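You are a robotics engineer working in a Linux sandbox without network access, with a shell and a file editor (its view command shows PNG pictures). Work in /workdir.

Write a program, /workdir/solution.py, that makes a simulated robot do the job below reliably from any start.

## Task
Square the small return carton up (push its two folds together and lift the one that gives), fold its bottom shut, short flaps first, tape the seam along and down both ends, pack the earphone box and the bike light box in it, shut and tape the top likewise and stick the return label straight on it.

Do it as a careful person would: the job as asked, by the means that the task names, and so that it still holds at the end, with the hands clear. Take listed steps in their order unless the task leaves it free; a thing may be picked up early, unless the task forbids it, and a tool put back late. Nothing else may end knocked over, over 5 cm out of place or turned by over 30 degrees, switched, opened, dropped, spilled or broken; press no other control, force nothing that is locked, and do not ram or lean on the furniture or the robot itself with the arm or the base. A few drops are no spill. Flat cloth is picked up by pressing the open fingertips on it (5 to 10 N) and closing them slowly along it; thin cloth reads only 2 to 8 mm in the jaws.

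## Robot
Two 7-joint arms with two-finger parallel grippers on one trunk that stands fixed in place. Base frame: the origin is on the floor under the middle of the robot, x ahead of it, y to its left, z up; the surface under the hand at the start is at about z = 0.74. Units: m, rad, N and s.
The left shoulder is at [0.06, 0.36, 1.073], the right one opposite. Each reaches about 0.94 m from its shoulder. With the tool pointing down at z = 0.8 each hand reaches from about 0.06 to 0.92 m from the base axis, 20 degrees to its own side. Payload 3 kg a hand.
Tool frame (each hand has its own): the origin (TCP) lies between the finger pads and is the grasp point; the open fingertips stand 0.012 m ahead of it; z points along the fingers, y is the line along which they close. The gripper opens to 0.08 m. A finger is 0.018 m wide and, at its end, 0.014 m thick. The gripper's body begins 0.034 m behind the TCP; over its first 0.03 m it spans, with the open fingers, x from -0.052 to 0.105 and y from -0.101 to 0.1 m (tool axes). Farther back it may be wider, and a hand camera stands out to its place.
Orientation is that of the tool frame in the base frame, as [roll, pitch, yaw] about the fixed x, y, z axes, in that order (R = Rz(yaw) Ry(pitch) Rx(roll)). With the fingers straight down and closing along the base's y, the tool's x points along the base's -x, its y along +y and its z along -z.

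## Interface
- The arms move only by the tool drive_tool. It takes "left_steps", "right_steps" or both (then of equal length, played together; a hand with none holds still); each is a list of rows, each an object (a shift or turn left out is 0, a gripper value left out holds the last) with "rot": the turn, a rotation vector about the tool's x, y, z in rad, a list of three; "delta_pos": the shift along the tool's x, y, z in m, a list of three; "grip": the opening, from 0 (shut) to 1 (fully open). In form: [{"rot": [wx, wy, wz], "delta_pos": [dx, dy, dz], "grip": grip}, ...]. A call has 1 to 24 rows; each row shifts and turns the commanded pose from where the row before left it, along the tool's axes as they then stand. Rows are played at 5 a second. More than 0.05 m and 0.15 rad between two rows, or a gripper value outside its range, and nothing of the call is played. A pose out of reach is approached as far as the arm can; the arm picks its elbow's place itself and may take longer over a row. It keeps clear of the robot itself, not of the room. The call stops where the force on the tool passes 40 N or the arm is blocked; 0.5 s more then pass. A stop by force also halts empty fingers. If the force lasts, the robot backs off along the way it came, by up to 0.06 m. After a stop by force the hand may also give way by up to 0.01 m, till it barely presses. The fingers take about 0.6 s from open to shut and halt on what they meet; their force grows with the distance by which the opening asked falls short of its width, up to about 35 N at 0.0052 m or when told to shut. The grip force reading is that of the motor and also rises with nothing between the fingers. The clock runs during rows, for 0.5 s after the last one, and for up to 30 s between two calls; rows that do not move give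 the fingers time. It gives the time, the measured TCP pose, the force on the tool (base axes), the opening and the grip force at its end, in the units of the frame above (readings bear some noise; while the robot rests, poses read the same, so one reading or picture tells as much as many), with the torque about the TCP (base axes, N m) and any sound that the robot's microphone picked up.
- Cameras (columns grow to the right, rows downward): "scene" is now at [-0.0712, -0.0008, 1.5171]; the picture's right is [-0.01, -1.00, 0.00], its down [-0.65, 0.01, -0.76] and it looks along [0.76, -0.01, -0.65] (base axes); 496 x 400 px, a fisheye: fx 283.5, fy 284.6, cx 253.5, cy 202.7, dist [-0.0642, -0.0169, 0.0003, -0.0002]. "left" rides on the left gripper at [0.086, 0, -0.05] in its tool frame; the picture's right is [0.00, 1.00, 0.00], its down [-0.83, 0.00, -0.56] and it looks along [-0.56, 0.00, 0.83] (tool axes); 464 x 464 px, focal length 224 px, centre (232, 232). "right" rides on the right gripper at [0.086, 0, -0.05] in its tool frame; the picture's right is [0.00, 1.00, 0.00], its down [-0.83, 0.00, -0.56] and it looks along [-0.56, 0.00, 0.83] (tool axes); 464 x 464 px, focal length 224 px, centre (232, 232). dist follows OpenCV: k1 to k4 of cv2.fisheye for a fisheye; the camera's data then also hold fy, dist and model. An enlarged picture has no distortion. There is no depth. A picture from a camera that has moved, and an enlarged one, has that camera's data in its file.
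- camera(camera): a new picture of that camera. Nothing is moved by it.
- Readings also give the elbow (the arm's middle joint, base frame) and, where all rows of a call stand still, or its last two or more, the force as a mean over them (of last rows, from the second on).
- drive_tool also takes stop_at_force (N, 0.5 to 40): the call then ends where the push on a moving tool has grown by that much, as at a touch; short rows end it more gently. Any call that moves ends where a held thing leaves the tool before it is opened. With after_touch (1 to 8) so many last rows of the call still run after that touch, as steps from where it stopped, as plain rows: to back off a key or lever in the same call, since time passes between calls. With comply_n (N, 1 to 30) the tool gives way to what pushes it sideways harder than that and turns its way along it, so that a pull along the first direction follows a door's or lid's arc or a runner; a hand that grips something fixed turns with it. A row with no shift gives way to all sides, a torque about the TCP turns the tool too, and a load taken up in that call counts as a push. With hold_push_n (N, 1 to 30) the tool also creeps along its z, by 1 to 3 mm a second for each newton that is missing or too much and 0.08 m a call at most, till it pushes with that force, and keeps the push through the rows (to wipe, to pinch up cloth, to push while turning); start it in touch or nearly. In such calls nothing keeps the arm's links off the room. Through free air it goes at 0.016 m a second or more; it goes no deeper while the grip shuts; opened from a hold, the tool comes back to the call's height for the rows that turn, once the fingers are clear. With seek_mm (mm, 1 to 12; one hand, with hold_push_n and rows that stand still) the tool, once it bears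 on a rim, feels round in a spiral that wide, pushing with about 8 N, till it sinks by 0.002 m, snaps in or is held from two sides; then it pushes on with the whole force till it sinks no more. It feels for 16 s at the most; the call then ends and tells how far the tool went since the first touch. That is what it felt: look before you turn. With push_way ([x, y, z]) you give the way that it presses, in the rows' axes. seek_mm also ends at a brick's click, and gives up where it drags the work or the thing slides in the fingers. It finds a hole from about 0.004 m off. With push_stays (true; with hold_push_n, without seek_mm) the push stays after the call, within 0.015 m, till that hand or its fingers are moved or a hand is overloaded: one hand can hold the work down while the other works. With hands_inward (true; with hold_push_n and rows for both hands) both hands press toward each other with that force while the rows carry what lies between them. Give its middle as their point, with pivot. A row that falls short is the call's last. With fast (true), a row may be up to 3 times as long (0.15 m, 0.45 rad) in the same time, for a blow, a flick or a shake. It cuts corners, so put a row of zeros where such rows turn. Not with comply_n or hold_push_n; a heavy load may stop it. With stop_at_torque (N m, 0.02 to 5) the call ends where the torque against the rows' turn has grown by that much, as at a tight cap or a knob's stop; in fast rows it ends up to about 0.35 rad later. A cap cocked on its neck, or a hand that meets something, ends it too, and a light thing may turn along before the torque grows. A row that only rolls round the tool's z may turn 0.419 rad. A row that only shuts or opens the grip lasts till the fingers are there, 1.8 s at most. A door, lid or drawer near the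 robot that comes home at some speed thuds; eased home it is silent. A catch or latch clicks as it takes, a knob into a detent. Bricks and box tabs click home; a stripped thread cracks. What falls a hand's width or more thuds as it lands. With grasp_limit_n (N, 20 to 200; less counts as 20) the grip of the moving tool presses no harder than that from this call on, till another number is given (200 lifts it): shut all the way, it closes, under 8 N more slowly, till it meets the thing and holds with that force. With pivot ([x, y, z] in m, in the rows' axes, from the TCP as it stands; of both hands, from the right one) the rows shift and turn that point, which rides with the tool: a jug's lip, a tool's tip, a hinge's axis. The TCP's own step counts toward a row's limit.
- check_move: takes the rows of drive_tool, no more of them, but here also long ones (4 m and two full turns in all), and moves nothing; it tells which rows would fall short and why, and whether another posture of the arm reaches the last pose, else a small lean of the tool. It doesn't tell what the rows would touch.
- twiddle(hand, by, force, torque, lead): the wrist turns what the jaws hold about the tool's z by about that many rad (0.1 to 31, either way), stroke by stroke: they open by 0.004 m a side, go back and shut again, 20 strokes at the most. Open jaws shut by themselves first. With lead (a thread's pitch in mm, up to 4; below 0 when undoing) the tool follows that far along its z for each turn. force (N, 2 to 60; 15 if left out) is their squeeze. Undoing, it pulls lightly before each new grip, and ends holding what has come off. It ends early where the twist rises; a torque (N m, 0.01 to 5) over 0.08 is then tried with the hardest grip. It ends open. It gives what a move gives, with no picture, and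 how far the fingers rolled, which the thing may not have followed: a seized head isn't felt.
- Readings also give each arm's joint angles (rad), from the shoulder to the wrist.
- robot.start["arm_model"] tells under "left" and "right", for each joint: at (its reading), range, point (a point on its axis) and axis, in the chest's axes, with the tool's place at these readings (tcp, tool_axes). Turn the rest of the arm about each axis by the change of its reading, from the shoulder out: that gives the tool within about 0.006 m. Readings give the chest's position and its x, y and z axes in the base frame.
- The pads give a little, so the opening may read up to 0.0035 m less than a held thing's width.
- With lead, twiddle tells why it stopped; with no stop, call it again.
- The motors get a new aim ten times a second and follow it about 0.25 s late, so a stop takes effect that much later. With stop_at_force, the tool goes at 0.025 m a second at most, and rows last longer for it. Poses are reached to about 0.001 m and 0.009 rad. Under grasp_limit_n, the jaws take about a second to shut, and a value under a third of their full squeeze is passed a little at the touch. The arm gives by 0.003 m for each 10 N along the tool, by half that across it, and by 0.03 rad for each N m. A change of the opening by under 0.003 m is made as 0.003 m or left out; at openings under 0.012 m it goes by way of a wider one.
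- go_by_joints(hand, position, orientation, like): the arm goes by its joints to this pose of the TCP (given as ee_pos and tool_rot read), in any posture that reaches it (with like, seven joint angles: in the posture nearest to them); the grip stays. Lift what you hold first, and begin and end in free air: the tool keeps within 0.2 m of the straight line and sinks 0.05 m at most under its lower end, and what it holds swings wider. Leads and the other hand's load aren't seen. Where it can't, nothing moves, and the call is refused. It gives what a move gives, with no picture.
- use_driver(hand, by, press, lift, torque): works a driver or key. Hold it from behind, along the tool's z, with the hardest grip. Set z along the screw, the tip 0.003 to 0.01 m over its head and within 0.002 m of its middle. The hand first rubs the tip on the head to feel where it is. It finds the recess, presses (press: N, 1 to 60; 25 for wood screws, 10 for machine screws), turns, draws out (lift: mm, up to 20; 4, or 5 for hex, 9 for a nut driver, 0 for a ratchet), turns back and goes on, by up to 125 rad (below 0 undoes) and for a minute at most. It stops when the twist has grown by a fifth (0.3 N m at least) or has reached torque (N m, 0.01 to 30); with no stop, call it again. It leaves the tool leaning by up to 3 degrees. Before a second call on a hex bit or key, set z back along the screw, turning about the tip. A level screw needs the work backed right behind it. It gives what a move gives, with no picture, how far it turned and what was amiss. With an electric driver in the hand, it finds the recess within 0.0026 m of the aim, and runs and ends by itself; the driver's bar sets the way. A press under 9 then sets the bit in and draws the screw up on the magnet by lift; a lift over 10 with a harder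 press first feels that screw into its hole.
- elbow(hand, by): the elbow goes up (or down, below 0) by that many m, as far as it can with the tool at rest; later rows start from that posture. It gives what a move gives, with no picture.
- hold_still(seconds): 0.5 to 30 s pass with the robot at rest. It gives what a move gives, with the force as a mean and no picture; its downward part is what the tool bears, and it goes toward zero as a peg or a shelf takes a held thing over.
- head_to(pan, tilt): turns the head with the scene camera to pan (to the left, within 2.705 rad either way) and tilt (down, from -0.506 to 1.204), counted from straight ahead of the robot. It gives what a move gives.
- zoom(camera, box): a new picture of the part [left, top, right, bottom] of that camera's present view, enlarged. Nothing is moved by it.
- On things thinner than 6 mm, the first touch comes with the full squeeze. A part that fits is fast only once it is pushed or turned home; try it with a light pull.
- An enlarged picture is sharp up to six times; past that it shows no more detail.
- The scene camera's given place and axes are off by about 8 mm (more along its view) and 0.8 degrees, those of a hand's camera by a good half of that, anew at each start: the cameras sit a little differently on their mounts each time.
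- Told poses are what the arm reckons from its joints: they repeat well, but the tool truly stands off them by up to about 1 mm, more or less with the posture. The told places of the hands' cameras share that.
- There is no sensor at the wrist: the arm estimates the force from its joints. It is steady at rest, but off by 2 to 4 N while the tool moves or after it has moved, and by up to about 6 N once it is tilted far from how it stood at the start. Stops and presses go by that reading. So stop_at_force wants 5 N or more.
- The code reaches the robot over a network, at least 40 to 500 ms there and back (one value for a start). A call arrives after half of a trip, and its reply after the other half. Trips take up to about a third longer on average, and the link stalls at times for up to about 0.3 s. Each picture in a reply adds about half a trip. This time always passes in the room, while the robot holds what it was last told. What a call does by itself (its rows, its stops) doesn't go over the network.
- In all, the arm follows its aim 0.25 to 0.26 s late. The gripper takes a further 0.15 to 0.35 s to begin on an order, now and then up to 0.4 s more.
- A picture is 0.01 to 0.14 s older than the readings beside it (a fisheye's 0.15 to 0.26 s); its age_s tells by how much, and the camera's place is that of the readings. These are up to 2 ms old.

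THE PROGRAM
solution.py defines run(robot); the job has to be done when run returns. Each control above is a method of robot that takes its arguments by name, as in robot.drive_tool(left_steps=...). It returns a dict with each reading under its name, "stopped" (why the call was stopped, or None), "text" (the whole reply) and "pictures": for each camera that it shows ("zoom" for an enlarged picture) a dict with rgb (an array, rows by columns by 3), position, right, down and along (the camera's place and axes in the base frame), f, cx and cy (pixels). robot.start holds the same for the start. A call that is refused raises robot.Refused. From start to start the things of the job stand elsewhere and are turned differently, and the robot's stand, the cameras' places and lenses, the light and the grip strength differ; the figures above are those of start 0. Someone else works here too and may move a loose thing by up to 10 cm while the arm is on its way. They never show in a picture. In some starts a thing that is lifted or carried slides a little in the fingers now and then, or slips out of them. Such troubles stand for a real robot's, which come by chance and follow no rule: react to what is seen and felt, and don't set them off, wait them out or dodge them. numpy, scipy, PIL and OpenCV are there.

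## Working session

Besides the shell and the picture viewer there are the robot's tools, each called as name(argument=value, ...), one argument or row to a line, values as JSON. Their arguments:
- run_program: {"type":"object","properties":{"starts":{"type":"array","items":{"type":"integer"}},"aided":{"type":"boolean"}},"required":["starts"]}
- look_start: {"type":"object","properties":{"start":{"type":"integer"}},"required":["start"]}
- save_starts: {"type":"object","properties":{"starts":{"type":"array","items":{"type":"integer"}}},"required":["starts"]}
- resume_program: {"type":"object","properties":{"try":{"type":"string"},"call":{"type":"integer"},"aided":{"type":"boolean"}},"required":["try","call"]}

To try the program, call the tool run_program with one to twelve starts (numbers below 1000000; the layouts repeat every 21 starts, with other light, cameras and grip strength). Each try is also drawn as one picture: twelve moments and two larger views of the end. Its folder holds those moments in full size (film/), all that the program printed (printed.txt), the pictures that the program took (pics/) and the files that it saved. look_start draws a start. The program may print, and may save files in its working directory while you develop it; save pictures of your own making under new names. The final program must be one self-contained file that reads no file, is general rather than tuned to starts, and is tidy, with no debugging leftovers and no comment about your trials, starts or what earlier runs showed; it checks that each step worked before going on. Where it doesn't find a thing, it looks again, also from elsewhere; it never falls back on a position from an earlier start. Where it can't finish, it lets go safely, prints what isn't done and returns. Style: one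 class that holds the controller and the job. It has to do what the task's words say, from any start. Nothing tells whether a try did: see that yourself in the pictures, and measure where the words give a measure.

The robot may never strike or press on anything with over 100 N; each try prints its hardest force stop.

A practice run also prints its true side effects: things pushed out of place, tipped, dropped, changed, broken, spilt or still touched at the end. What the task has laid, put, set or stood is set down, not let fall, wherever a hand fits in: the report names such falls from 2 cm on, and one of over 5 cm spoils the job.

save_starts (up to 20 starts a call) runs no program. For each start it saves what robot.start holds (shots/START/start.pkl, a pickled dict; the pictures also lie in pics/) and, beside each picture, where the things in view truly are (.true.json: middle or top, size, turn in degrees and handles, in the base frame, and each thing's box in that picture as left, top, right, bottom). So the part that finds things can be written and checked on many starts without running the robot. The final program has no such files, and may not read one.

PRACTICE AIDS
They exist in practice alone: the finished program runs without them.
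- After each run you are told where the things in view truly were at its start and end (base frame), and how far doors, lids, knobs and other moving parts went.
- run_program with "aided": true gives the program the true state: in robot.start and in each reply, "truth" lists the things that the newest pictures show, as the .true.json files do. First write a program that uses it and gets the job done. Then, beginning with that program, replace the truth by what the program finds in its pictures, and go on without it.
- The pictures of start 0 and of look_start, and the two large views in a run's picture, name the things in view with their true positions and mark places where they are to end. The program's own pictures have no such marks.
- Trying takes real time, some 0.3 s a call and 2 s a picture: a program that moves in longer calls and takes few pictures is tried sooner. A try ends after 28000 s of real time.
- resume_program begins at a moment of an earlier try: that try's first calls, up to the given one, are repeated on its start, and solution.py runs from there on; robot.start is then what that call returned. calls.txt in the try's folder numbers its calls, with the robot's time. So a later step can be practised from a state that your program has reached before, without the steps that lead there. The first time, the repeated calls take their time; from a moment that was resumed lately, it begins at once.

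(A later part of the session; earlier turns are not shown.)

```bash
cd /workdir; f(){ sed -E 's/ +/ /g; s/\[ /[/g' runs/$1/log.txt | grep -v "\] match\|approached as far" | sed "s/the commanded pose is now the measured one//; s/{'name.*//" | cut -c1-190; }; echo S1; f 064_start1 | sed -n '4,24p'; grep -m3 "out of reach" runs/064_start1/log.txt | cut -c1-220; echo S8; f 064_start8 | sed -n '4,40p';  grep "out of reach" runs/064_start8/log.txt | cut -c1-220; echo S7; f 064_start7 | sed -n '/DROP/,$p'; grep "out of reach" runs/064_start7/log.txt | cut -c1-220; echo S15; f 064_start15 | sed -n '/DROP/,$p' | grep -v "see tape\|gripped\|gun slide"; grep "out of reach" runs/064_start15/log.txt | cut -c1-220
```

```text
S1
[13 #12] mounts [0.01 0.63 -0.42 -0.26 -0.14 0.1 ] 0.79:
[19 #15] see tape gun 0.59 0.93 True: (0.799 -0.152 -9.6)
[21 #17] see label 0.75 0.81 True: (0.636 -0.325 -23.0)
[26 #20] see earphone box 0.63 1.00 True: (0.610 0.444 155.6)
[28 #22] see bike light box 0.61 1.00 True: (0.639 0.560 42.5)
[30 #24] see earphone box 0.63 1.00 True: (0.610 0.444 155.5)
 > move_box #24
[36 #27] see earphone box 0.67 1.00 True: (0.613 0.440 155.5)
[42 #29] gripped earphone box: l e[-0.3 -0.3 0.3] F[-0. 1. 0.] w53.0 grip 0.1 17.5
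[57 #39] see earphone box 0.55 0.32 True: (0.758 0.484 0.0)
[61 #43] see bike light box 0.64 1.00 True: (0.639 0.560 42.7)
[67 #48] found carton: (0.697 0.163 29.0) | 
 > slide_flat #48
 !! MISHAP the right hand cannot reach its aim ['slide_flat', 'both', 'move']
[88 #59] found carton: (0.697 0.163 29.0) | 
 > slide_flat #59
 !! MISHAP the right hand cannot reach its aim ['slide_flat', 'both', 'move']
[110 #70] found carton: (0.696 0.163 29.1) | 
 > slide_flat #70
 !! MISHAP the right hand cannot reach its aim ['slide_flat', 'both', 'move']
[131 #81] found carton: (0.697 0.163 29.0) | 
   !! 49 right hand out of reach, approached as far as the arm can: row 7 (row 7: the arm is stretched; short by 0.004 m and 0.017 rad)
   !! 54 right hand out of reach, approached as far as the arm can: row 3 (row 3: the arm is stretched; short by 0.02 m and 0.0 rad)
   !! 60 right hand out of reach, approached as far as the arm can: row 7 (row 7: the arm is stretched; short by 0.004 m and 0.017 rad)
S8
[10 #12] mounts [-0.2 0.4 -0.65 0.12 0.21 -0.11] 0.75:
[15 #15] see tape gun 0.64 0.99 True: (0.758 -0.285 7.2)
[17 #17] see label 0.84 0.83 True: (0.779 -0.524 8.2)
[22 #20] see earphone box 0.58 0.43 True: (0.873 0.137 137.4)
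[24 #22] see bike light box 0.56 0.90 True: (0.772 0.456 144.9)
[26 #24] see bike light box 0.56 0.90 True: (0.772 0.456 145.1)
[27 #26] see earphone box 0.58 0.43 True: (0.873 0.137 137.1)
 > move_box #26
[33 #29] see earphone box 0.66 0.43 True: (0.897 0.107 137.0)
[35 #31] see earphone box 0.66 0.45 True: (0.896 0.108 137.3)
[44 #33] gripped earphone box: l e[2.7 -1.3 14.7] F[-1. 1. 19.] w60.5 grip 0.0 18.0
 !! MISHAP the earphone box is not in the hand ['move_box', 'take_box']
[53 #39] see earphone box 0.57 0.43 True: (0.887 0.138 139.2)
 > move_box #40
[60 #43] see earphone box 0.62 0.43 True: (0.911 0.109 139.2)
[62 #45] see earphone box 0.64 0.48 True: (0.911 0.110 139.8)
 !! MISHAP the left hand cannot reach its aim ['move_box', 'take_box', 'go', 'move']
[73 #52] see earphone box 0.58 0.36 True: (0.902 0.124 145.0)
 > move_box #53
[81 #56] see earphone box 0.62 0.48 True: (0.912 0.110 139.5)
 !! MISHAP the left hand cannot reach its aim ['move_box', 'take_box', 'go', 'move']
[92 #63] see earphone box 0.57 0.95 True: (0.912 0.140 49.7)
 > move_box #64
[98 #67] see earphone box 0.74 1.00 True: (0.909 0.134 49.3)
 !! 68 stopped in row 8 (left hand): the force on the tool passed its limit at 55 N (the readings are from after the stop); 
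 !! MISHAP stopped in row 8 (left hand): the force on the tool passed its limit at 55 N (the readings are from after the stop);  ['move_box', 'take_box', 'go', 'move']
[111 #74] see earphone box 0.57 0.41 True: (0.914 0.117 144.5)
 > move_box #75
[118 #78] see earphone box 0.65 0.43 True: (0.912 0.109 139.6)
 !! MISHAP the left hand cannot reach its aim ['move_box', 'take_box', 'go', 'move']
[130 #85] see earphone box 0.58 0.36 True: (0.902 0.124 145.0)
   !! 35 left hand out of reach, approached as far as the arm can: row 2 (row 2: joint 2, 4 at its end (1 is at the shoulder); short by 0.016 m and 0.0 rad)
   !! 46 left hand out of reach, approached as far as the arm can: row 7 (row 7: the arm is stretched; short by 0.016 m and 0.0 rad)
   !! 57 left hand out of reach, approached as far as the arm can: row 6 (row 6: the arm is stretched; short by 0.005 m and 0.0 rad)
   !! 68 left hand out of reach, approached as far as the arm can: row 7 (row 7: the arm is stretched; short by 0.007 m and 0.0 rad)
   !! 79 left hand out of reach, approached as far as the arm can: row 6 (row 6: the arm is stretched; short by 0.005 m and 0.0 rad)
S7
DROP by sliding
 > slide_gun #95
[201 #98] see tape gun 0.64 1.00 True: (0.718 -0.184 2.2)
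[206 #100] gun gripped: l e[-0. -0.3 0.1] F[-0. 0. 1.] w79.9 r e[-0.2 0.1 1.9] F[-0. 0. 1.] w21.8 grip 39.1 0.0
[216 #102] gun slid: l e[0.2 -0.3 0.1] F[-0. 1. 1.] w79.9 r e[0.3 -1. 1.6] F[-0. 1. -0.] w21.8
 > search ('tape gun',) #104
[228 #108] see tape gun 0.54 0.89 True: (0.799 -0.151 249.4)
 LANDED 108 1 0.799 0.034 249 None
 > search ('tape gun',) #108
[230 #110] see tape gun 0.54 0.89 True: (0.799 -0.151 249.5)
 > slide_gun #110
[241 #114] see tape gun 0.58 1.00 True: (0.799 -0.154 250.6)
 !! MISHAP the right hand cannot reach its aim ['slide_gun', 'grip_gun', 'go', 'move']
 > search ('tape gun',) #121
[258 #123] see tape gun 0.53 0.89 True: (0.799 -0.150 249.6)
 > slide_gun #123
[270 #127] see tape gun 0.58 1.00 True: (0.799 -0.154 250.5)
 !! MISHAP the right hand cannot reach its aim ['slide_gun', 'grip_gun', 'go', 'move']
 > search ('tape gun',) #131
[283 #133] see tape gun 0.53 0.89 True: (0.799 -0.150 249.7)
 > slide_gun #133
[295 #137] see tape gun 0.59 1.00 True: (0.799 -0.154 250.5)
 !! MISHAP the right hand cannot reach its aim ['slide_gun', 'grip_gun', 'go', 'move']
 > search ('tape gun',) #141
[307 #143] see tape gun 0.53 0.90 True: (0.799 -0.150 249.8)
 > slide_gun #143
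[319 #147] see tape gun 0.58 1.00 True: (0.799 -0.154 -109.4)
 !! MISHAP the right hand cannot reach its aim ['slide_gun', 'grip_gun', 'go', 'move']
 > search ('tape gun',) #151
[332 #153] see tape gun 0.53 0.90 True: (0.799 -0.150 249.6)
STUCK
   !! 113 right hand out of reach, approached as far as the arm can: row 5 (row 5: joint 7 at its end (1 is at the shoulder); short by 0.004 m and 0.0 rad)
   !! 115 right hand out of reach, approached as far as the arm can: row 2 (row 2: joint 7 at its end (1 is at the shoulder); short by 0.003 m and 0.0 rad)
   !! 120 right hand out of reach, approached as far as the arm can: row 5 (row 5: joint 7 at its end (1 is at the shoulder); short by 0.021 m and 0.0 rad)
   !! 126 right hand out of reach, approached as far as the arm can: row 5 (row 5: joint 7 at its end (1 is at the shoulder); short by 0.004 m and 0.0 rad)
   !! 128 right hand out of reach, approached as far as the arm can: row 1 (row 1: joint 7 at its end (1 is at the shoulder); short by 0.004 m and 0.0 rad)
   !! 130 right hand out of reach, approached as far as the arm can: row 4 (row 4: joint 7 at its end (1 is at the shoulder); short by 0.019 m and 0.0 rad)
   !! 136 right hand out of reach, approached as far as the arm can: row 5 (row 5: joint 7 at its end (1 is at the shoulder); short by 0.004 m and 0.0 rad)
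   !! 138 right hand out of reach, approached as far as the arm can: row 2 (row 2: joint 7 at its end (1 is at the shoulder); short by 0.013 m and 0.0 rad)
   !! 140 right hand out of reach, approached as far as the arm can: row 4 (row 4: joint 7 at its end (1 is at the shoulder); short by 0.008 m and 0.0 rad)
   !! 148 right hand out of reach, approached as far as the arm can: row 1 (row 1: joint 7 at its end (1 is at the shoulder); short by 0.013 m and 0.017 rad)
   !! 150 right hand out of reach, approached as far as the arm can: row 4 (row 4: joint 7 at its end (1 is at the shoulder); short by 0.021 m and 0.0 rad)
S15
DROP by sliding
 > slide_gun #107
[224 #114] gun slid: l e[0.3 -0. -0.3] F[-0. 0. 0.] w80.0 r e[-0.7 -0.6 -1.9] F[0. -0. -4.] w21.8
 > search ('tape gun',) #116
 LANDED 120 1 0.799 0.031 -87 None
 > search ('tape gun',) #120
 > slide_gun #122
[256 #129] gun slid: l e[0.3 0.1 -0.2] F[-0. 0. -1.] w80.0 r e[-0.4 -0. -1.8] F[1. -0. -4.] w21.8
 > search ('tape gun',) #131
[275 #143] found carton: (0.657 0.079 3.3) | | 
 > straighten #143
[282 #146] between the hands: l e[-0. 0.5 0.1] F[-0. 1. -2.] w80.0 r e[-0.6 -0.6 -0.2] F[-2. 1. 0.] w80.0
[294 #153] found carton: (0.673 0.022 -15.1) | | 
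 > straighten #153
[302 #156] between the hands: l e[-0.1 0.7 0.2] F[-0. 1. -1.] w80.0 r e[-0.2 -0.7 0.5] F[-1. 0. 1.] w80.0
[313 #163] found carton: (0.672 0.023 -15.0) | | 
 > straighten #163
[319 #166] between the hands: l e[-0.3 1. 0.2] F[0. 1. -1.] w80.0 r e[-0.3 -1.9 0.3] F[0. 0. -0.] w80.0
[332 #174] found carton: (0.672 0.023 -15.1) | | 
 > straighten #174
[338 #177] between the hands: l e[0.1 0.4 0.1] F[-1. 1. -2.] w80.0 r e[-0.2 -2.5 0.3] F[-2. -0. 1.] w80.0
[349 #184] found carton: (0.672 0.023 -14.9) | | 
 > straighten #184
[356 #187] between the hands: l e[-0.9 0.9 0.1] F[-1. 2. -0.] w80.0 r e[-0.5 -2.3 0.6] F[-2. 0. -0.] w80.0
[368 #194] found carton: (0.672 0.023 -15.0) | | 
 > straighten #194
[374 #197] between the hands: l e[-0.7 0.9 1. ] F[-1. 1. -1.] w80.0 r e[-0.9 -3.2 -0.1] F[-2. -0. 2.] w80.0
[386 #205] found carton: (0.672 0.023 -14.9) | | 
DROP by sliding
 > slide_gun #205
 !! MISHAP the right hand cannot reach its aim ['slide_gun', 'go', 'move']
 > search ('tape gun',) #218
 LANDED 220 1 0.816 0.042 104 None
 > search ('tape gun',) #220
 > slide_gun #222
[437 #228] gun slid: r e[-0.3 0.6 -0.8] F[0. 0. -2.] w21.8
 > search ('tape gun',) #230
[450 #238] found carton: (0.671 0.023 -15.0) | | 
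 > straighten #238
[458 #241] between the hands: l e[0.2 1.1 0.2] F[-1. 0. -1.] w80.0 r e[0.1 -0.9 0.3] F[1. -1. 1.] w80.0
[469 #248] found carton: (0.671 0.023 -15.0) | | 
 > straighten #248
[475 #251] between the hands: l e[-0.5 0.6 0.7] F[-0. -0. -1.] w80.0 r e[0.4 -0.8 -0.4] F[-2. -1. 3.] w80.0
[486 #258] found carton: (0.671 0.024 -14.9) | | 
 > straighten #258
[492 #261] between the hands: l e[-0.7 0.8 0.5] F[-0. 0. -1.] w80.0 r e[-0.1 -1.6 0.1] F[-1. 1. 0.] w80.0
[504 #268] found carton: (0.671 0.023 -14.9) | | 
 > straighten #268
[510 #271] between the hands: l e[-0.6 1.2 0.7] F[0. 2. -1.] w80.0 r e[-0. -2.1 0.2] F[-1. -0. 0.] w80.0
[522 #279] found carton: (0.671 0.024 -14.8) | | 
 > straighten #279
[528 #282] between the hands: l e[-0.2 0.2 0.4] F[-1. 0. -1.] w80.0 r e[-0.3 -3.2 0.5] F[-1. -0. 0.] w80.0
[540 #289] found carton: (0.671 0.023 -14.8) | | 
 > straighten #289
[546 #292] between the hands: l e[-0.1 0.3 0.1] F[-1. 3. -2.] w80.0 r e[-0. -3.4 0.9] F[0. -1. 1.] w80.0
[556 #299] found carton: (0.670 0.023 -14.8) | | 
 > take_gun #299
DROP 1
 !! 310 heard: thud
 > search ('tape gun',) #317
 !! MISHAP the tape gun is not to be seen ['search']
 LANDED 337 0 0.812 0.0 11 None
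STUCK
   !! 212 right hand out of reach, approached as far as the arm can: row 10 (row 10: the arm is stretched; short by 0.004 m and 0.052 rad)
   !! 217 right hand out of reach, approached as far as the arm can: row 10 (row 10: the arm is stretched; short by 0.023 m and 0.0 rad)
```

```bash
cd /workdir && ls && wc -l job.py && sed -n 1,520p job.py
```

```text
base.py
dev.py
ed.py
el.sh
exp.py
exp0.py
final.py
job.py
kin.py
kp.py
last.sh
lg.sh
looks.py
lr.sh
mk.sh
mk2.py
mont.py
old
pics
runs
see.py
shots
solution.py
sq.py
start0
tmp
tv.py
tv2.py
vis.py
x.py
x_drop.py
1479 job.py
"""Squares, folds, tapes, packs and labels the small return carton with two arms."""
from types import SimpleNamespace

import cv2
import numpy as np
from scipy.spatial.transform import Rotation

Trouble = RuntimeError

# The robot. Lengths are in metres, angles in degrees, joint angles in radians.
HANDS = ('left', 'right')
SIDE = {'left': 1, 'right': -1}
HOME = {'left': [-0.13, -0.36, 0.0, 2.25, 0.0, 1.27, -0.13], 'right': [0.33, -0.37, -0.17, 2.25, -0.06, 1.27, 0.18]}
LOOKOUTS = ((0.5, 0.3, 1.16, 180), (0.6, 0.3, 1.12, 140), (0.55, 0.16, 1.2, 180), (0.62, 0.22, 1.1, 215))
SHOULDER = np.array([0.06, 0.36])
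TIP = 0.012
CAMERA = np.array([0.086, 0.0, -0.05])

# The carton: its measures, the height of its upper hinges in each stance and the angles at which its flaps rest.
TABLE = 0.74
HALF_L, HALF_W, WALL, FLAP, CARD = 0.11, 0.075, 0.096, 0.076, 0.0035
RIMS = {'flat': TABLE + 0.045, 'lying': TABLE + 0.12, 'bottom up': TABLE + FLAP + WALL, 'upright': TABLE + CARD + WALL}
OPEN, SPREAD, FOLDED, SHUT = (0, 0, 0, 0), (-28, -28, 0, 0), (52, 52, 88, 88), (90, 90, 90, 90)
SHORT_FOLD = 69

# The boxes (width, length, height), the tape gun and the label.
BOXES = {'earphone box': (0.054, 0.088, 0.034), 'bike light box': (0.046, 0.115, 0.040)}
PACKING_TILT = 16
GUN_GRIP = np.array([-0.051, -0.017, TABLE + 0.029])
GUN_UPRIGHT = np.array([[0.0, 1, 0], [0, 0, 1], [1, 0, 0]])
ROLLER = np.array([-0.191, -0.0345, 0.0])
ROLLER_R, HANDLE_WIDTH, GUN_LEAN, TAIL = 0.011, 0.022, 88, 0.056
LABEL_HALF, LABEL_TAB, LABEL_PITCH, FEEDER = (0.05, 0.033), 0.03, 60, 0.815

# How far each thing's tint stands out from the table's.
CONTRAST = {'carton': 0.118, 'tape': 0.45, 'earphone box': 1.0, 'bike light box': 0.8, 'tape gun': 1.1, 'label': 0.9}


# -------------------------------------------------------------------- geometry

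def vec(*values):
    return np.array(values, float)


def up(height):
    return vec(0, 0, height)


def sin(degrees):
    return np.sin(np.radians(degrees))


def cos(degrees):
    return np.cos(np.radians(degrees))


def turning(rotation_vector):
    return Rotation.from_rotvec(rotation_vector, degrees=True).as_matrix()


def rx(degrees):
    return turning([degrees, 0, 0])


def ry(degrees):
    return turning([0, degrees, 0])


def rz(degrees):
    return turning([0, 0, degrees])


def wrap(angle, period=360.0, middle=0.0):
    return (angle - middle + period / 2) % period - period / 2 + middle


def down(camera_side, tilt=0.0):
    """Fingers down, the hand camera toward an azimuth and raised by a tilt."""
    return rz(camera_side) @ np.diag([1.0, -1.0, -1.0]) @ ry(tilt)


def bearing(hand, x, y):
    """The direction from a hand's shoulder to a spot."""
    return np.degrees(np.arctan2(y - SHOULDER[1] * SIDE[hand], x - SHOULDER[0]))


def frame(x, y, yaw, z=0.0):
    """A place on the table, which carries points and hand poses (position, axes, opening) to and from the base frame."""
    origin, axes = vec(x, y, z), rz(yaw)
    return SimpleNamespace(x=x, y=y, yaw=yaw, origin=origin, axes=axes,
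                           point=lambda p: origin + p @ axes.T, local=lambda p: (p - origin) @ axes,
                           pose=lambda p, turn, opening=None: (origin + axes @ p, axes @ turn, opening))


def between(start, goal, share):
    return frame(*(vec(start.x, start.y, start.yaw) * (1 - share) + vec(goal.x, goal.y, goal.yaw) * share))


def close(one, other, distance, angle):
    return np.hypot(one.x - other.x, one.y - other.y) < distance and abs(one.yaw - other.yaw) < angle


# -------------------------------------------------------------------- shapes, as lists of convex solids

def block(xs, ys, zs):
    return np.array([(x, y, z) for x in xs for y in ys for z in zs], float)


def span(half, middle=0.0):
    return middle - half, middle + half


def placed(solids, x, y, yaw, z=0.0):
    axes = rz(yaw)
    return [solid @ axes.T + vec(x, y, z) for solid in solids]


def sleeve(shear, lower, upper):
    """The carton's walls and flaps about its middle. Flap angles run: left, right, near, far."""
    solids = []
    sides = ((90, HALF_L, HALF_W, 0.0), (-90, HALF_L, HALF_W, 0.0), (180, HALF_W, HALF_L, 0.004), (0, HALF_W, HALF_L, 0.004))
    for (turn, half, out, drop), low, high in zip(sides, lower, upper):
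        panels = [block((0, CARD), span(half + CARD / 2), span(WALL / 2 - drop / 2))]
        for side, angle in ((-1, low), (1, high)):
            flap = block((0, CARD), span(half - 0.002), (0, FLAP)) @ ry(-angle).T + up(WALL / 2 - drop)
            panels.append(flap * vec(1, 1, side))
        solids += placed([panel + vec(out, 0, 0) for panel in panels], 0, 0, turn)
    return [solid @ np.array([[1, 0, 0], [sin(shear), cos(shear), 0], [0, 0, 1]]) for solid in solids]


def carton_shape(stance, flaps):
    """The carton in a stance and with its upper flaps at given angles, by its place and its shear."""
    def shape(x, y, yaw, shear=0.0):
        if stance == 'flat':
            return placed([block(span(FLAP + WALL / 2), span(HALF_L + HALF_W - CARD), (0, 0.012)),
                           block(span(WALL / 2), span(HALF_L + HALF_W), (0, 0.012))], x, y, yaw, TABLE)
        if stance == 'lying':
            solids = [solid[:, [2, 0, 1]] for solid in sleeve(shear, OPEN, OPEN)]
            return placed(solids, x, y, yaw, TABLE + CARD + HALF_W * cos(shear))
        return placed(sleeve(shear, OPEN if stance == 'bottom up' else SHUT, flaps), x, y, yaw, RIMS[stance] - WALL / 2)
    return shape


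def slab_shape(half_length, half_width, *levels):
    return lambda x, y, yaw: placed([block(span(half_length), span(half_width), levels)], x, y, yaw)


def handle_solid():
    return block((-0.1005, 0.029), span(0.0104), span(0.0155, 0.001))


def gun_shape(x, y, yaw):
    hub = [(0.0367 + 0.0366 * cos(a), 0.009 + 0.0366 * sin(a), TABLE + 0.058) for a in range(0, 360, 20)]
    return placed([handle_solid() + GUN_GRIP, np.array(hub)], x, y, yaw)


def model(kind):
    """The shape of a loose thing, the level of its plan, the period of its turn and the hand that looks for it."""
    if kind in BOXES:
        width, length, height = BOXES[kind]
        return slab_shape(length / 2, width / 2, TABLE, TABLE + height), TABLE + height / 2, 180, 'left'
    if kind == 'label':
        return slab_shape(*LABEL_HALF, FEEDER + 0.0015), FEEDER, 180, 'right'
    return gun_shape, TABLE + 0.05, 360, 'right'


# -------------------------------------------------------------------- pictures

def project(picture, points):
    local = (points - picture.position) @ picture.axes
    return picture.centre + picture.f * local[..., :2] / np.maximum(local[..., 2:], 1e-3)


def sample(image, pixels):
    flat = pixels.reshape(-1, pixels.shape[-2], 2).astype(np.float32)
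    return cv2.remap(image, flat, None, cv2.INTER_LINEAR, borderValue=[np.nan] * 3).reshape(pixels.shape[:-1] + image.shape[2:])


def colours(picture, points):
    return sample(cv2.blur(picture.rgb, (3, 3)), project(picture, points))


def cover(picture, solids):
    mask = np.zeros(picture.rgb.shape[:2], np.float32)
    for solid in solids:
        hull = cv2.convexHull(np.clip(project(picture, solid), -3000, 3000).astype(np.float32))
        cv2.fillConvexPoly(mask, np.round(hull * 16).astype(np.int32), 1.0, shift=4)
    return mask


def grid(z, step):
    xs, ys = np.meshgrid(np.arange(0.45, 1.06, step), np.arange(-0.66, 0.68, step), indexing='ij')
    return np.dstack([xs, ys, np.full_like(xs, z)])


def tint(rgb, kind):
    r, g, b = np.moveaxis(np.log(rgb + 2.0), -1, 0)
    return {'carton': 2 * g - r - b, 'tape': g - b, 'earphone box': b - np.maximum(r, g),
            'bike light box': g - np.maximum(r, b), 'tape gun': r - g - np.maximum(g - b, 0),
            'label': np.minimum(g, b)}[kind] / CONTRAST[kind]


def likeness(picture, kind):
    """A function that tells how much a colour is that of a kind of thing: 0 for the table's, 1 for the thing's."""
    table = sample(cv2.blur(picture.rgb, (5, 5)), project(picture, grid(TABLE, 0.01)[12:50, 20:122]))
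    table = table[np.isfinite(table[..., 0])]
    level = np.percentile(tint(table, kind), 35 if kind == 'carton' else 50) if table.size else 0
    return lambda rgb: np.clip(np.nan_to_num(tint(rgb, kind) - level), -0.3, 1.3)


def share_like(picture, kind, points, least=0.5):
    """The share of some points that show a kind of thing's colour."""
    return np.mean(likeness(picture, kind)(colours(picture, points[None])) > least)


def outline(picture, solids, piece):
    """Pieces of the solids' common outline, as weights on their corners, with outward normals and chords."""
    corners = np.vstack(solids)
    pixels = project(picture, corners)
    weights, chords, first = [], [], 0
    for solid in solids:
        hull = first + cv2.convexHull(pixels[first:first + len(solid)].astype(np.float32), returnPoints=False)[:, 0]
        first += len(solid)
        for i, j in zip(hull, np.roll(hull, -1)):
            count = int(np.linalg.norm(corners[j] - corners[i]) / piece + 0.6)
            for share in (np.arange(count) + 0.5) / max(count, 1):
                weights.append(np.bincount([i, j], [1 - share, share], len(corners)))
                chords.append((pixels[j] - pixels[i]) / count)
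    weights, chords = np.array(weights), np.array(chords)
    normals = chords[:, ::-1] * vec(1, -1) / (np.linalg.norm(chords, axis=1, keepdims=True) + 1e-9)
    beyond = project(picture, weights @ corners) + 2 * normals
    free = sample(cover(picture, solids), beyond[None])[0] < 0.1
    return weights[free], normals[free], chords[free]


def edges(picture, like, pixels, normals, chords, step):
    """Where a thing's colour ends near pieces of its outline, in pixels outward, and how clearly."""
    along = chords[:, None, None] * np.linspace(-0.45, 0.45, 9)[:, None]
    across = normals[:, None, None] * (step[:, None] * np.arange(-20, 21))[..., None, None]
    profile = sample(picture.rgb, pixels[:, None, None] + along + across).mean(2)
    profile[~np.isfinite(profile).all((1, 2))] = 0
    alike = like(profile)
    best = 6 + np.cumsum(alike - alike.mean(1, keepdims=True), 1)[:, 6:34].argmax(1)
    near = np.take_along_axis(profile, (best[:, None] + np.arange(-5, 7))[..., None], 1)
    inner, outer = near[:, :3].mean(1), near[:, -3:].mean(1)
    way = inner - outer - 0.7 * (inner - outer).mean(1, keepdims=True)
    inside = np.einsum('nkc,nc->nk', near - outer[:, None], way) / (((inner - outer) * way).sum(1, keepdims=True) + 1e-6)
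    return (best - 25.5 + np.clip(inside, 0, 1).sum(1)) * step, like(inner) - like(outer)


def fit(views, guess, spread, reaches, piece):
    """Adjusts values till the shape of each view (picture, likeness, shape) lies on the edges in its picture.
    Also gives the share of the outlines that does."""
    values, spread, quality = vec(*guess), vec(*spread), 0.0
    for reach in reaches:
        found = []
        for picture, like, shape in views:
            solids = shape(*values)
            weights, normals, chords = outline(picture, solids, piece)
            if len(weights) == 0:
                return values, 0.0
            points = weights @ np.vstack(solids)
            pixels = project(picture, points)
            scale = picture.f / np.maximum((points - picture.position) @ picture.axes[:, 2], 1e-3)
            miss, clarity = edges(picture, like, pixels, normals, chords, np.maximum(0.6, reach / 14 * scale))
            moves = [project(picture, weights @ np.vstack(shape(*(values + 1e-3 * step)))) - pixels for step in np.diag(spread)]
            found.append(np.column_stack([miss / scale, clarity, (np.array(moves) * normals).sum(2).T / scale[:, None] / 1e-3]))
        miss, clarity, slope = np.hsplit(np.vstack(found), [1, 2])
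        change = np.zeros((len(values), 1))
        for width in (1.0, 0.5, 0.3, 0.2, 0.15):
            weight = np.clip(2.5 * clarity - 0.3, 0, 1) / ((width * reach) ** 2 + (miss - slope @ change) ** 2)
            change = np.linalg.solve(slope.T @ (weight * slope) + np.eye(len(values)),
                                     slope.T @ (weight * miss) - ((values - guess) / spread)[:, None])
        values += change[:, 0] * spread
        quality = np.mean((clarity > 0.3) & (abs(miss - slope @ change) < 0.8 * reach))
    return values, quality


def spots(pictures, kind, shape, z, period, leftmost=1.0):
    """For each turn of a shape: how well its plan matches the pictures on a level, and its best place."""
    step = 0.004
    points = grid(z, step)
    plan = np.min([np.clip(likeness(picture, kind)(colours(picture, points)), 0, 1) for picture in pictures], 0)
    gaps = np.ones((5, 5) if kind in ('carton', 'tape gun') else (11, 11))
    plan = cv2.morphologyEx(plan, cv2.MORPH_CLOSE, gaps) * (points[..., 1] < leftmost)
    found = []
    for yaw in np.arange(-period / 2, period / 2, 5):
        mask = np.zeros((131, 131), np.uint8)
        solids = shape(0, 0, yaw)
        for solid in [np.vstack(solids)] if kind == 'carton' else solids:
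            cv2.fillConvexPoly(mask, cv2.convexHull(np.round(solid[:, 1::-1] / step + 65).astype(np.int32)), 1)
        ring = cv2.dilate(mask, np.ones((9, 9))) - mask
        score = cv2.filter2D(plan, -1, mask / mask.sum() - ring / ring.sum(), borderType=cv2.BORDER_CONSTANT)
        where = np.unravel_index(score.argmax(), score.shape)
        found.append((score[where], (*points[where][:2], yaw)))
    return found


class Job:
    """Drives the robot and does the job, step by step, looking after each step whether it worked."""

    def __init__(self, robot):
        self.robot = robot
        self.mishaps = (Trouble, robot.Refused)
        self.now = robot.start
        self.aim = {hand: (self.position(hand), self.axes(hand)) for hand in HANDS}
        self.heard = ''
        self.mounts = {hand: (np.zeros(3), np.zeros(3)) for hand in HANDS}
        self.pictures = []
        self.things = {}
        self.carton = frame(0.7, 0.0, 0.0)
        self.stance, self.flaps = 'flat', OPEN
        self.front_is_left = True
        self.gun_line = 0.0
        self.gun_home = None
        self.gun_slide = np.zeros(2)
        self.idle_load = np.zeros(4)
        self.taped = set()
        self.packed = {}
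        self.carried = None

    # ---------------------------------------------------------------- motion

    def position(self, hand):
        return np.array(self.now[hand + '_ee_pos'], float)

    def axes(self, hand):
        return Rotation.from_euler('xyz', self.now[hand + '_tool_rot']).as_matrix()

    def force(self, hand):
        return np.array(self.now.get(hand + '_mean force') or self.now[hand + '_ft_force'], float)

    def opening(self, hand):
        return self.now[hand + '_grip_width']

    def lag(self, hand):
        """How far something holds a hand off its aim."""
        return self.position(hand) - self.aim[hand][0]

    def note(self, reply):
        self.now = reply
        self.heard += ' '.join(line for line in reply['text'].splitlines() if line.startswith('heard'))
        return reply

    def plan(self, paths, step, turn):
        """Cuts way points (position, axes, opening) into rows; also gives the aim after each row."""
        rows, aims = {hand: [] for hand in paths}, {hand: [] for hand in paths}
        last = {hand: self.aim[hand] for hand in paths}
        for k in range(max(len(path) for path in paths.values())):
            legs, count = {}, 1
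            for hand, path in paths.items():
                p, axes, opening = (tuple(path[min(k, len(path) - 1)]) + (None, None))[:3]
                shift = p - last[hand][0]
                spin = np.zeros(3) if axes is None else Rotation.from_matrix(last[hand][1].T @ axes).as_rotvec()
                legs[hand] = shift, spin, opening
                count = max(count, int(np.ceil(max(np.linalg.norm(shift) / step, np.linalg.norm(spin) / turn) - 1e-6)))
            for hand, (shift, spin, opening) in legs.items():
                for _ in range(count):
                    p, axes = last[hand]
                    row = {'delta_pos': (axes.T @ shift / count).tolist(), 'rot': (spin / count).tolist()}
                    if opening is not None:
                        row['grip'] = float(np.clip(opening / 0.08, 0, 1))
                    last[hand] = p + shift / count, axes @ Rotation.from_rotvec(spin / count).as_matrix()
                    rows[hand].append(row)
                    aims[hand].append(last[hand])
        return rows, aims

    def move(self, left=None, right=None, step=0.04, turn=0.14, rest=0, slack=0.01, **options):
        """Moves one hand or both through way points. A stop is trouble, and so is ending over slack short."""
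        paths = {hand: way if isinstance(way, list) else [way] for hand, way in zip(HANDS, (left, right)) if way is not None}
        rows, aims = self.plan(paths, step, turn)
        for hand in paths:
            rows[hand] += [{'delta_pos': [0.0, 0.0, 0.0]}] * rest
            aims[hand] += aims[hand][-1:] * rest
        total = len(next(iter(rows.values())))
        size = int(np.ceil(total / np.ceil(total / 24)))
        for first in range(0, total, size):
            steps = {hand + '_steps': rows[hand][first:first + size] for hand in paths}
            resting = {hand: (self.position(hand), self.axes(hand)) for hand in HANDS if hand not in paths}
            reply = self.note(self.robot.drive_tool(**steps, **options))
            short = [hand for hand in paths if hand + ' hand out of reach' in reply['text']]
            for hand in paths:
                arrived = not reply['stopped'] and hand not in short
                self.aim[hand] = aims[hand][min(first + size, total) - 1] if arrived else (self.position(hand), self.axes(hand))
            if reply['stopped']:
                self.aim.update(resting)
                if 'left the tool' in reply['stopped']:
                    self.carried = None
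                raise Trouble(reply['stopped'])
            if any(np.linalg.norm(self.position(hand) - aims[hand][-1][0]) > slack for hand in short):
                raise Trouble('the %s hand cannot reach its aim' % short[0])
            if short:
                return

    def go(self, hand, *ways, **options):
        self.move(**{hand: list(ways)}, **options)

    def both(self, *ways, **options):
        """Moves both hands through way points, each given as a pose for either hand."""
        self.move(**{hand: [way[hand] for way in ways] for hand in HANDS}, **options)

    def shift(self, hand, by, **options):
        self.go(hand, (self.aim[hand][0] + by,), **options)

    def jump(self, hand, pose, like):
        """Goes to a pose by the joints, in the posture nearest to the given one."""
        turn = Rotation.from_matrix(pose[1] @ ry(1e-3)).as_euler('xyz')
        try:
            reply = self.robot.go_by_joints(hand=hand, position=pose[0].tolist(), orientation=turn.tolist(), like=list(like))
        except self.robot.Refused:
            self.go(hand, pose[:2], step=0.03, turn=0.08)
            return
        self.note(reply)
        self.aim[hand] = (self.position(hand), self.axes(hand)) if reply['stopped'] else pose[:2]
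        if reply['stopped']:
            raise Trouble(reply['stopped'])

    def grip(self, hand, opening, limit=None):
        options = {} if limit is None else {'grasp_limit_n': limit}
        self.note(self.robot.drive_tool(**{hand + '_steps': [{'grip': opening / 0.08}]}, **options))

    def wait(self, seconds):
        self.note(self.robot.hold_still(seconds=seconds))

    @staticmethod
    def parked(hand):
        return vec(0.5, 0.3 * SIDE[hand], 1.16), down(180)

    def is_parked(self, hand):
        return np.linalg.norm(self.aim[hand][0] - self.parked(hand)[0]) < 0.002

    def park(self, *hands):
        """Takes hands up and out of the way, and their arms into the usual posture."""
        paths = {}
        for hand in hands:
            x, y, z = self.aim[hand][0]
            wound_up = abs(self.now[hand + '_joint angles'][6] - HOME[hand][6]) > 2.4
            if not self.is_parked(hand):
                paths[hand] = [(vec(min(x, 0.74), y, max(z, self.rim + 0.11, 0.95)),)] + [self.parked(hand)] * (not wound_up)
        if paths:
            self.move(**paths)
        for hand in hands:
            if not self.is_parked(hand) or abs(self.now[hand + '_joint angles'][2] - HOME[hand][2]) > 0.15:
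                self.jump(hand, self.parked(hand), HOME[hand])

    def withdraw(self, hand):
        """Opens a hand a little, draws it back along its fingers and parks it."""
        if self.is_parked(hand):
            return
        p, axes = self.aim[hand]
        back = p - 0.06 * axes[:, 2]
        self.grip(hand, min(0.08, self.opening(hand) + 0.03))
        self.go(hand, (back,), (vec(back[0], back[1], max(back[2], 1.06)),), step=0.025, slack=1.0)
        self.jump(hand, self.parked(hand), HOME[hand])

    def let_go(self):
        """After a mishap: sets down what a hand still carries and frees both hands."""
        carried, self.carried = self.carried, None
        remedies = [lambda hand=hand: self.withdraw(hand) for hand in HANDS * 2]
        if carried and self.opening(carried.hand) > 0.015:
            remedies.insert(0, carried.set_down)
        for remedy in remedies:
            try:
                remedy()
            except self.mishaps as mishap:
                print('While letting go:', mishap)

    def attempt(self, action, *args):
        """Does something and tells whether it went without a mishap."""
        try:
            action(*args)
        except self.mishaps as mishap:
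            print('Mishap:', mishap)
            self.let_go()
            return False
        return True

    # ---------------------------------------------------------------- looking

    @property
    def rim(self):
        return RIMS[self.stance]

    def picture(self, hand):
        """A new picture of a hand's camera, placed as the camera truly sits on its mount."""
        shot = self.robot.camera(camera=hand)['pictures'][hand]
        tcp, tool = self.position(hand), self.axes(hand)
        shift, turn = self.mounts[hand]
        spin = tool @ turning(turn) @ tool.T
        return SimpleNamespace(rgb=np.asarray(shot['rgb'], np.float32), f=shot['f'], centre=vec(shot['cx'], shot['cy']) - 0.5,
                               position=tcp + spin @ (vec(*shot['position']) + tool @ shift - tcp),
                               axes=spin @ np.array([shot['right'], shot['down'], shot['along']]).T, tcp=tcp, tool=tool)

    def calibrate_by_pads(self, hand):
        """Finds how far a camera sits off its told place from where it sees its own finger pads."""
        picture, inner = self.picture(hand), self.opening(hand) / 2
        pads = [block(span(0.009), (side * inner, side * (inner + 0.0085)), span(0.009)) for side in (1, -1)]

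        def shape(*shift):
            return [picture.tcp + (pad - vec(*shift)) @ picture.tool.T for pad in pads]

        def like(rgb):
            return np.clip((2.6 - rgb.mean(-1) / dark) / 1.6, -0.3, 1.3)

        dark = np.percentile(picture.rgb.mean(2)[cover(picture, shape(0, 0, 0)) > 0], 30) + 1e-3
        shift, quality = fit([(picture, like, shape)], [0] * 3, [0.005] * 3, (0.012, 0.008, 0.005, 0.003, 0.002, 0.002), 0.003)
        if quality > 0.4:
            self.mounts[hand] = shift, np.zeros(3)
        self.report('pads %s %s %.2f' % (hand, np.round(shift * 1000, 1), quality))

    def calibrate_by_carton(self, pictures):
        """Finds how each camera is turned on its mount from pairs of pictures of the flat carton."""
        def view(picture, first):
            def shape(x, y, yaw, *turns):
                spin = picture.tool @ turning(turns[first:first + 3]) @ picture.tool.T
                return [picture.tcp + (solid - picture.tcp) @ spin for solid in carton_shape('flat', OPEN)(x, y, yaw)]
            return picture, likeness(picture, 'carton'), shape

        views = [view(picture, 3 * (k % 2)) for k, picture in enumerate(pictures)]
        values, quality = fit(views, [self.carton.x, self.carton.y, self.carton.yaw] + [0] * 6, [0.02, 0.02, 5] + [0.3] * 6,
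```

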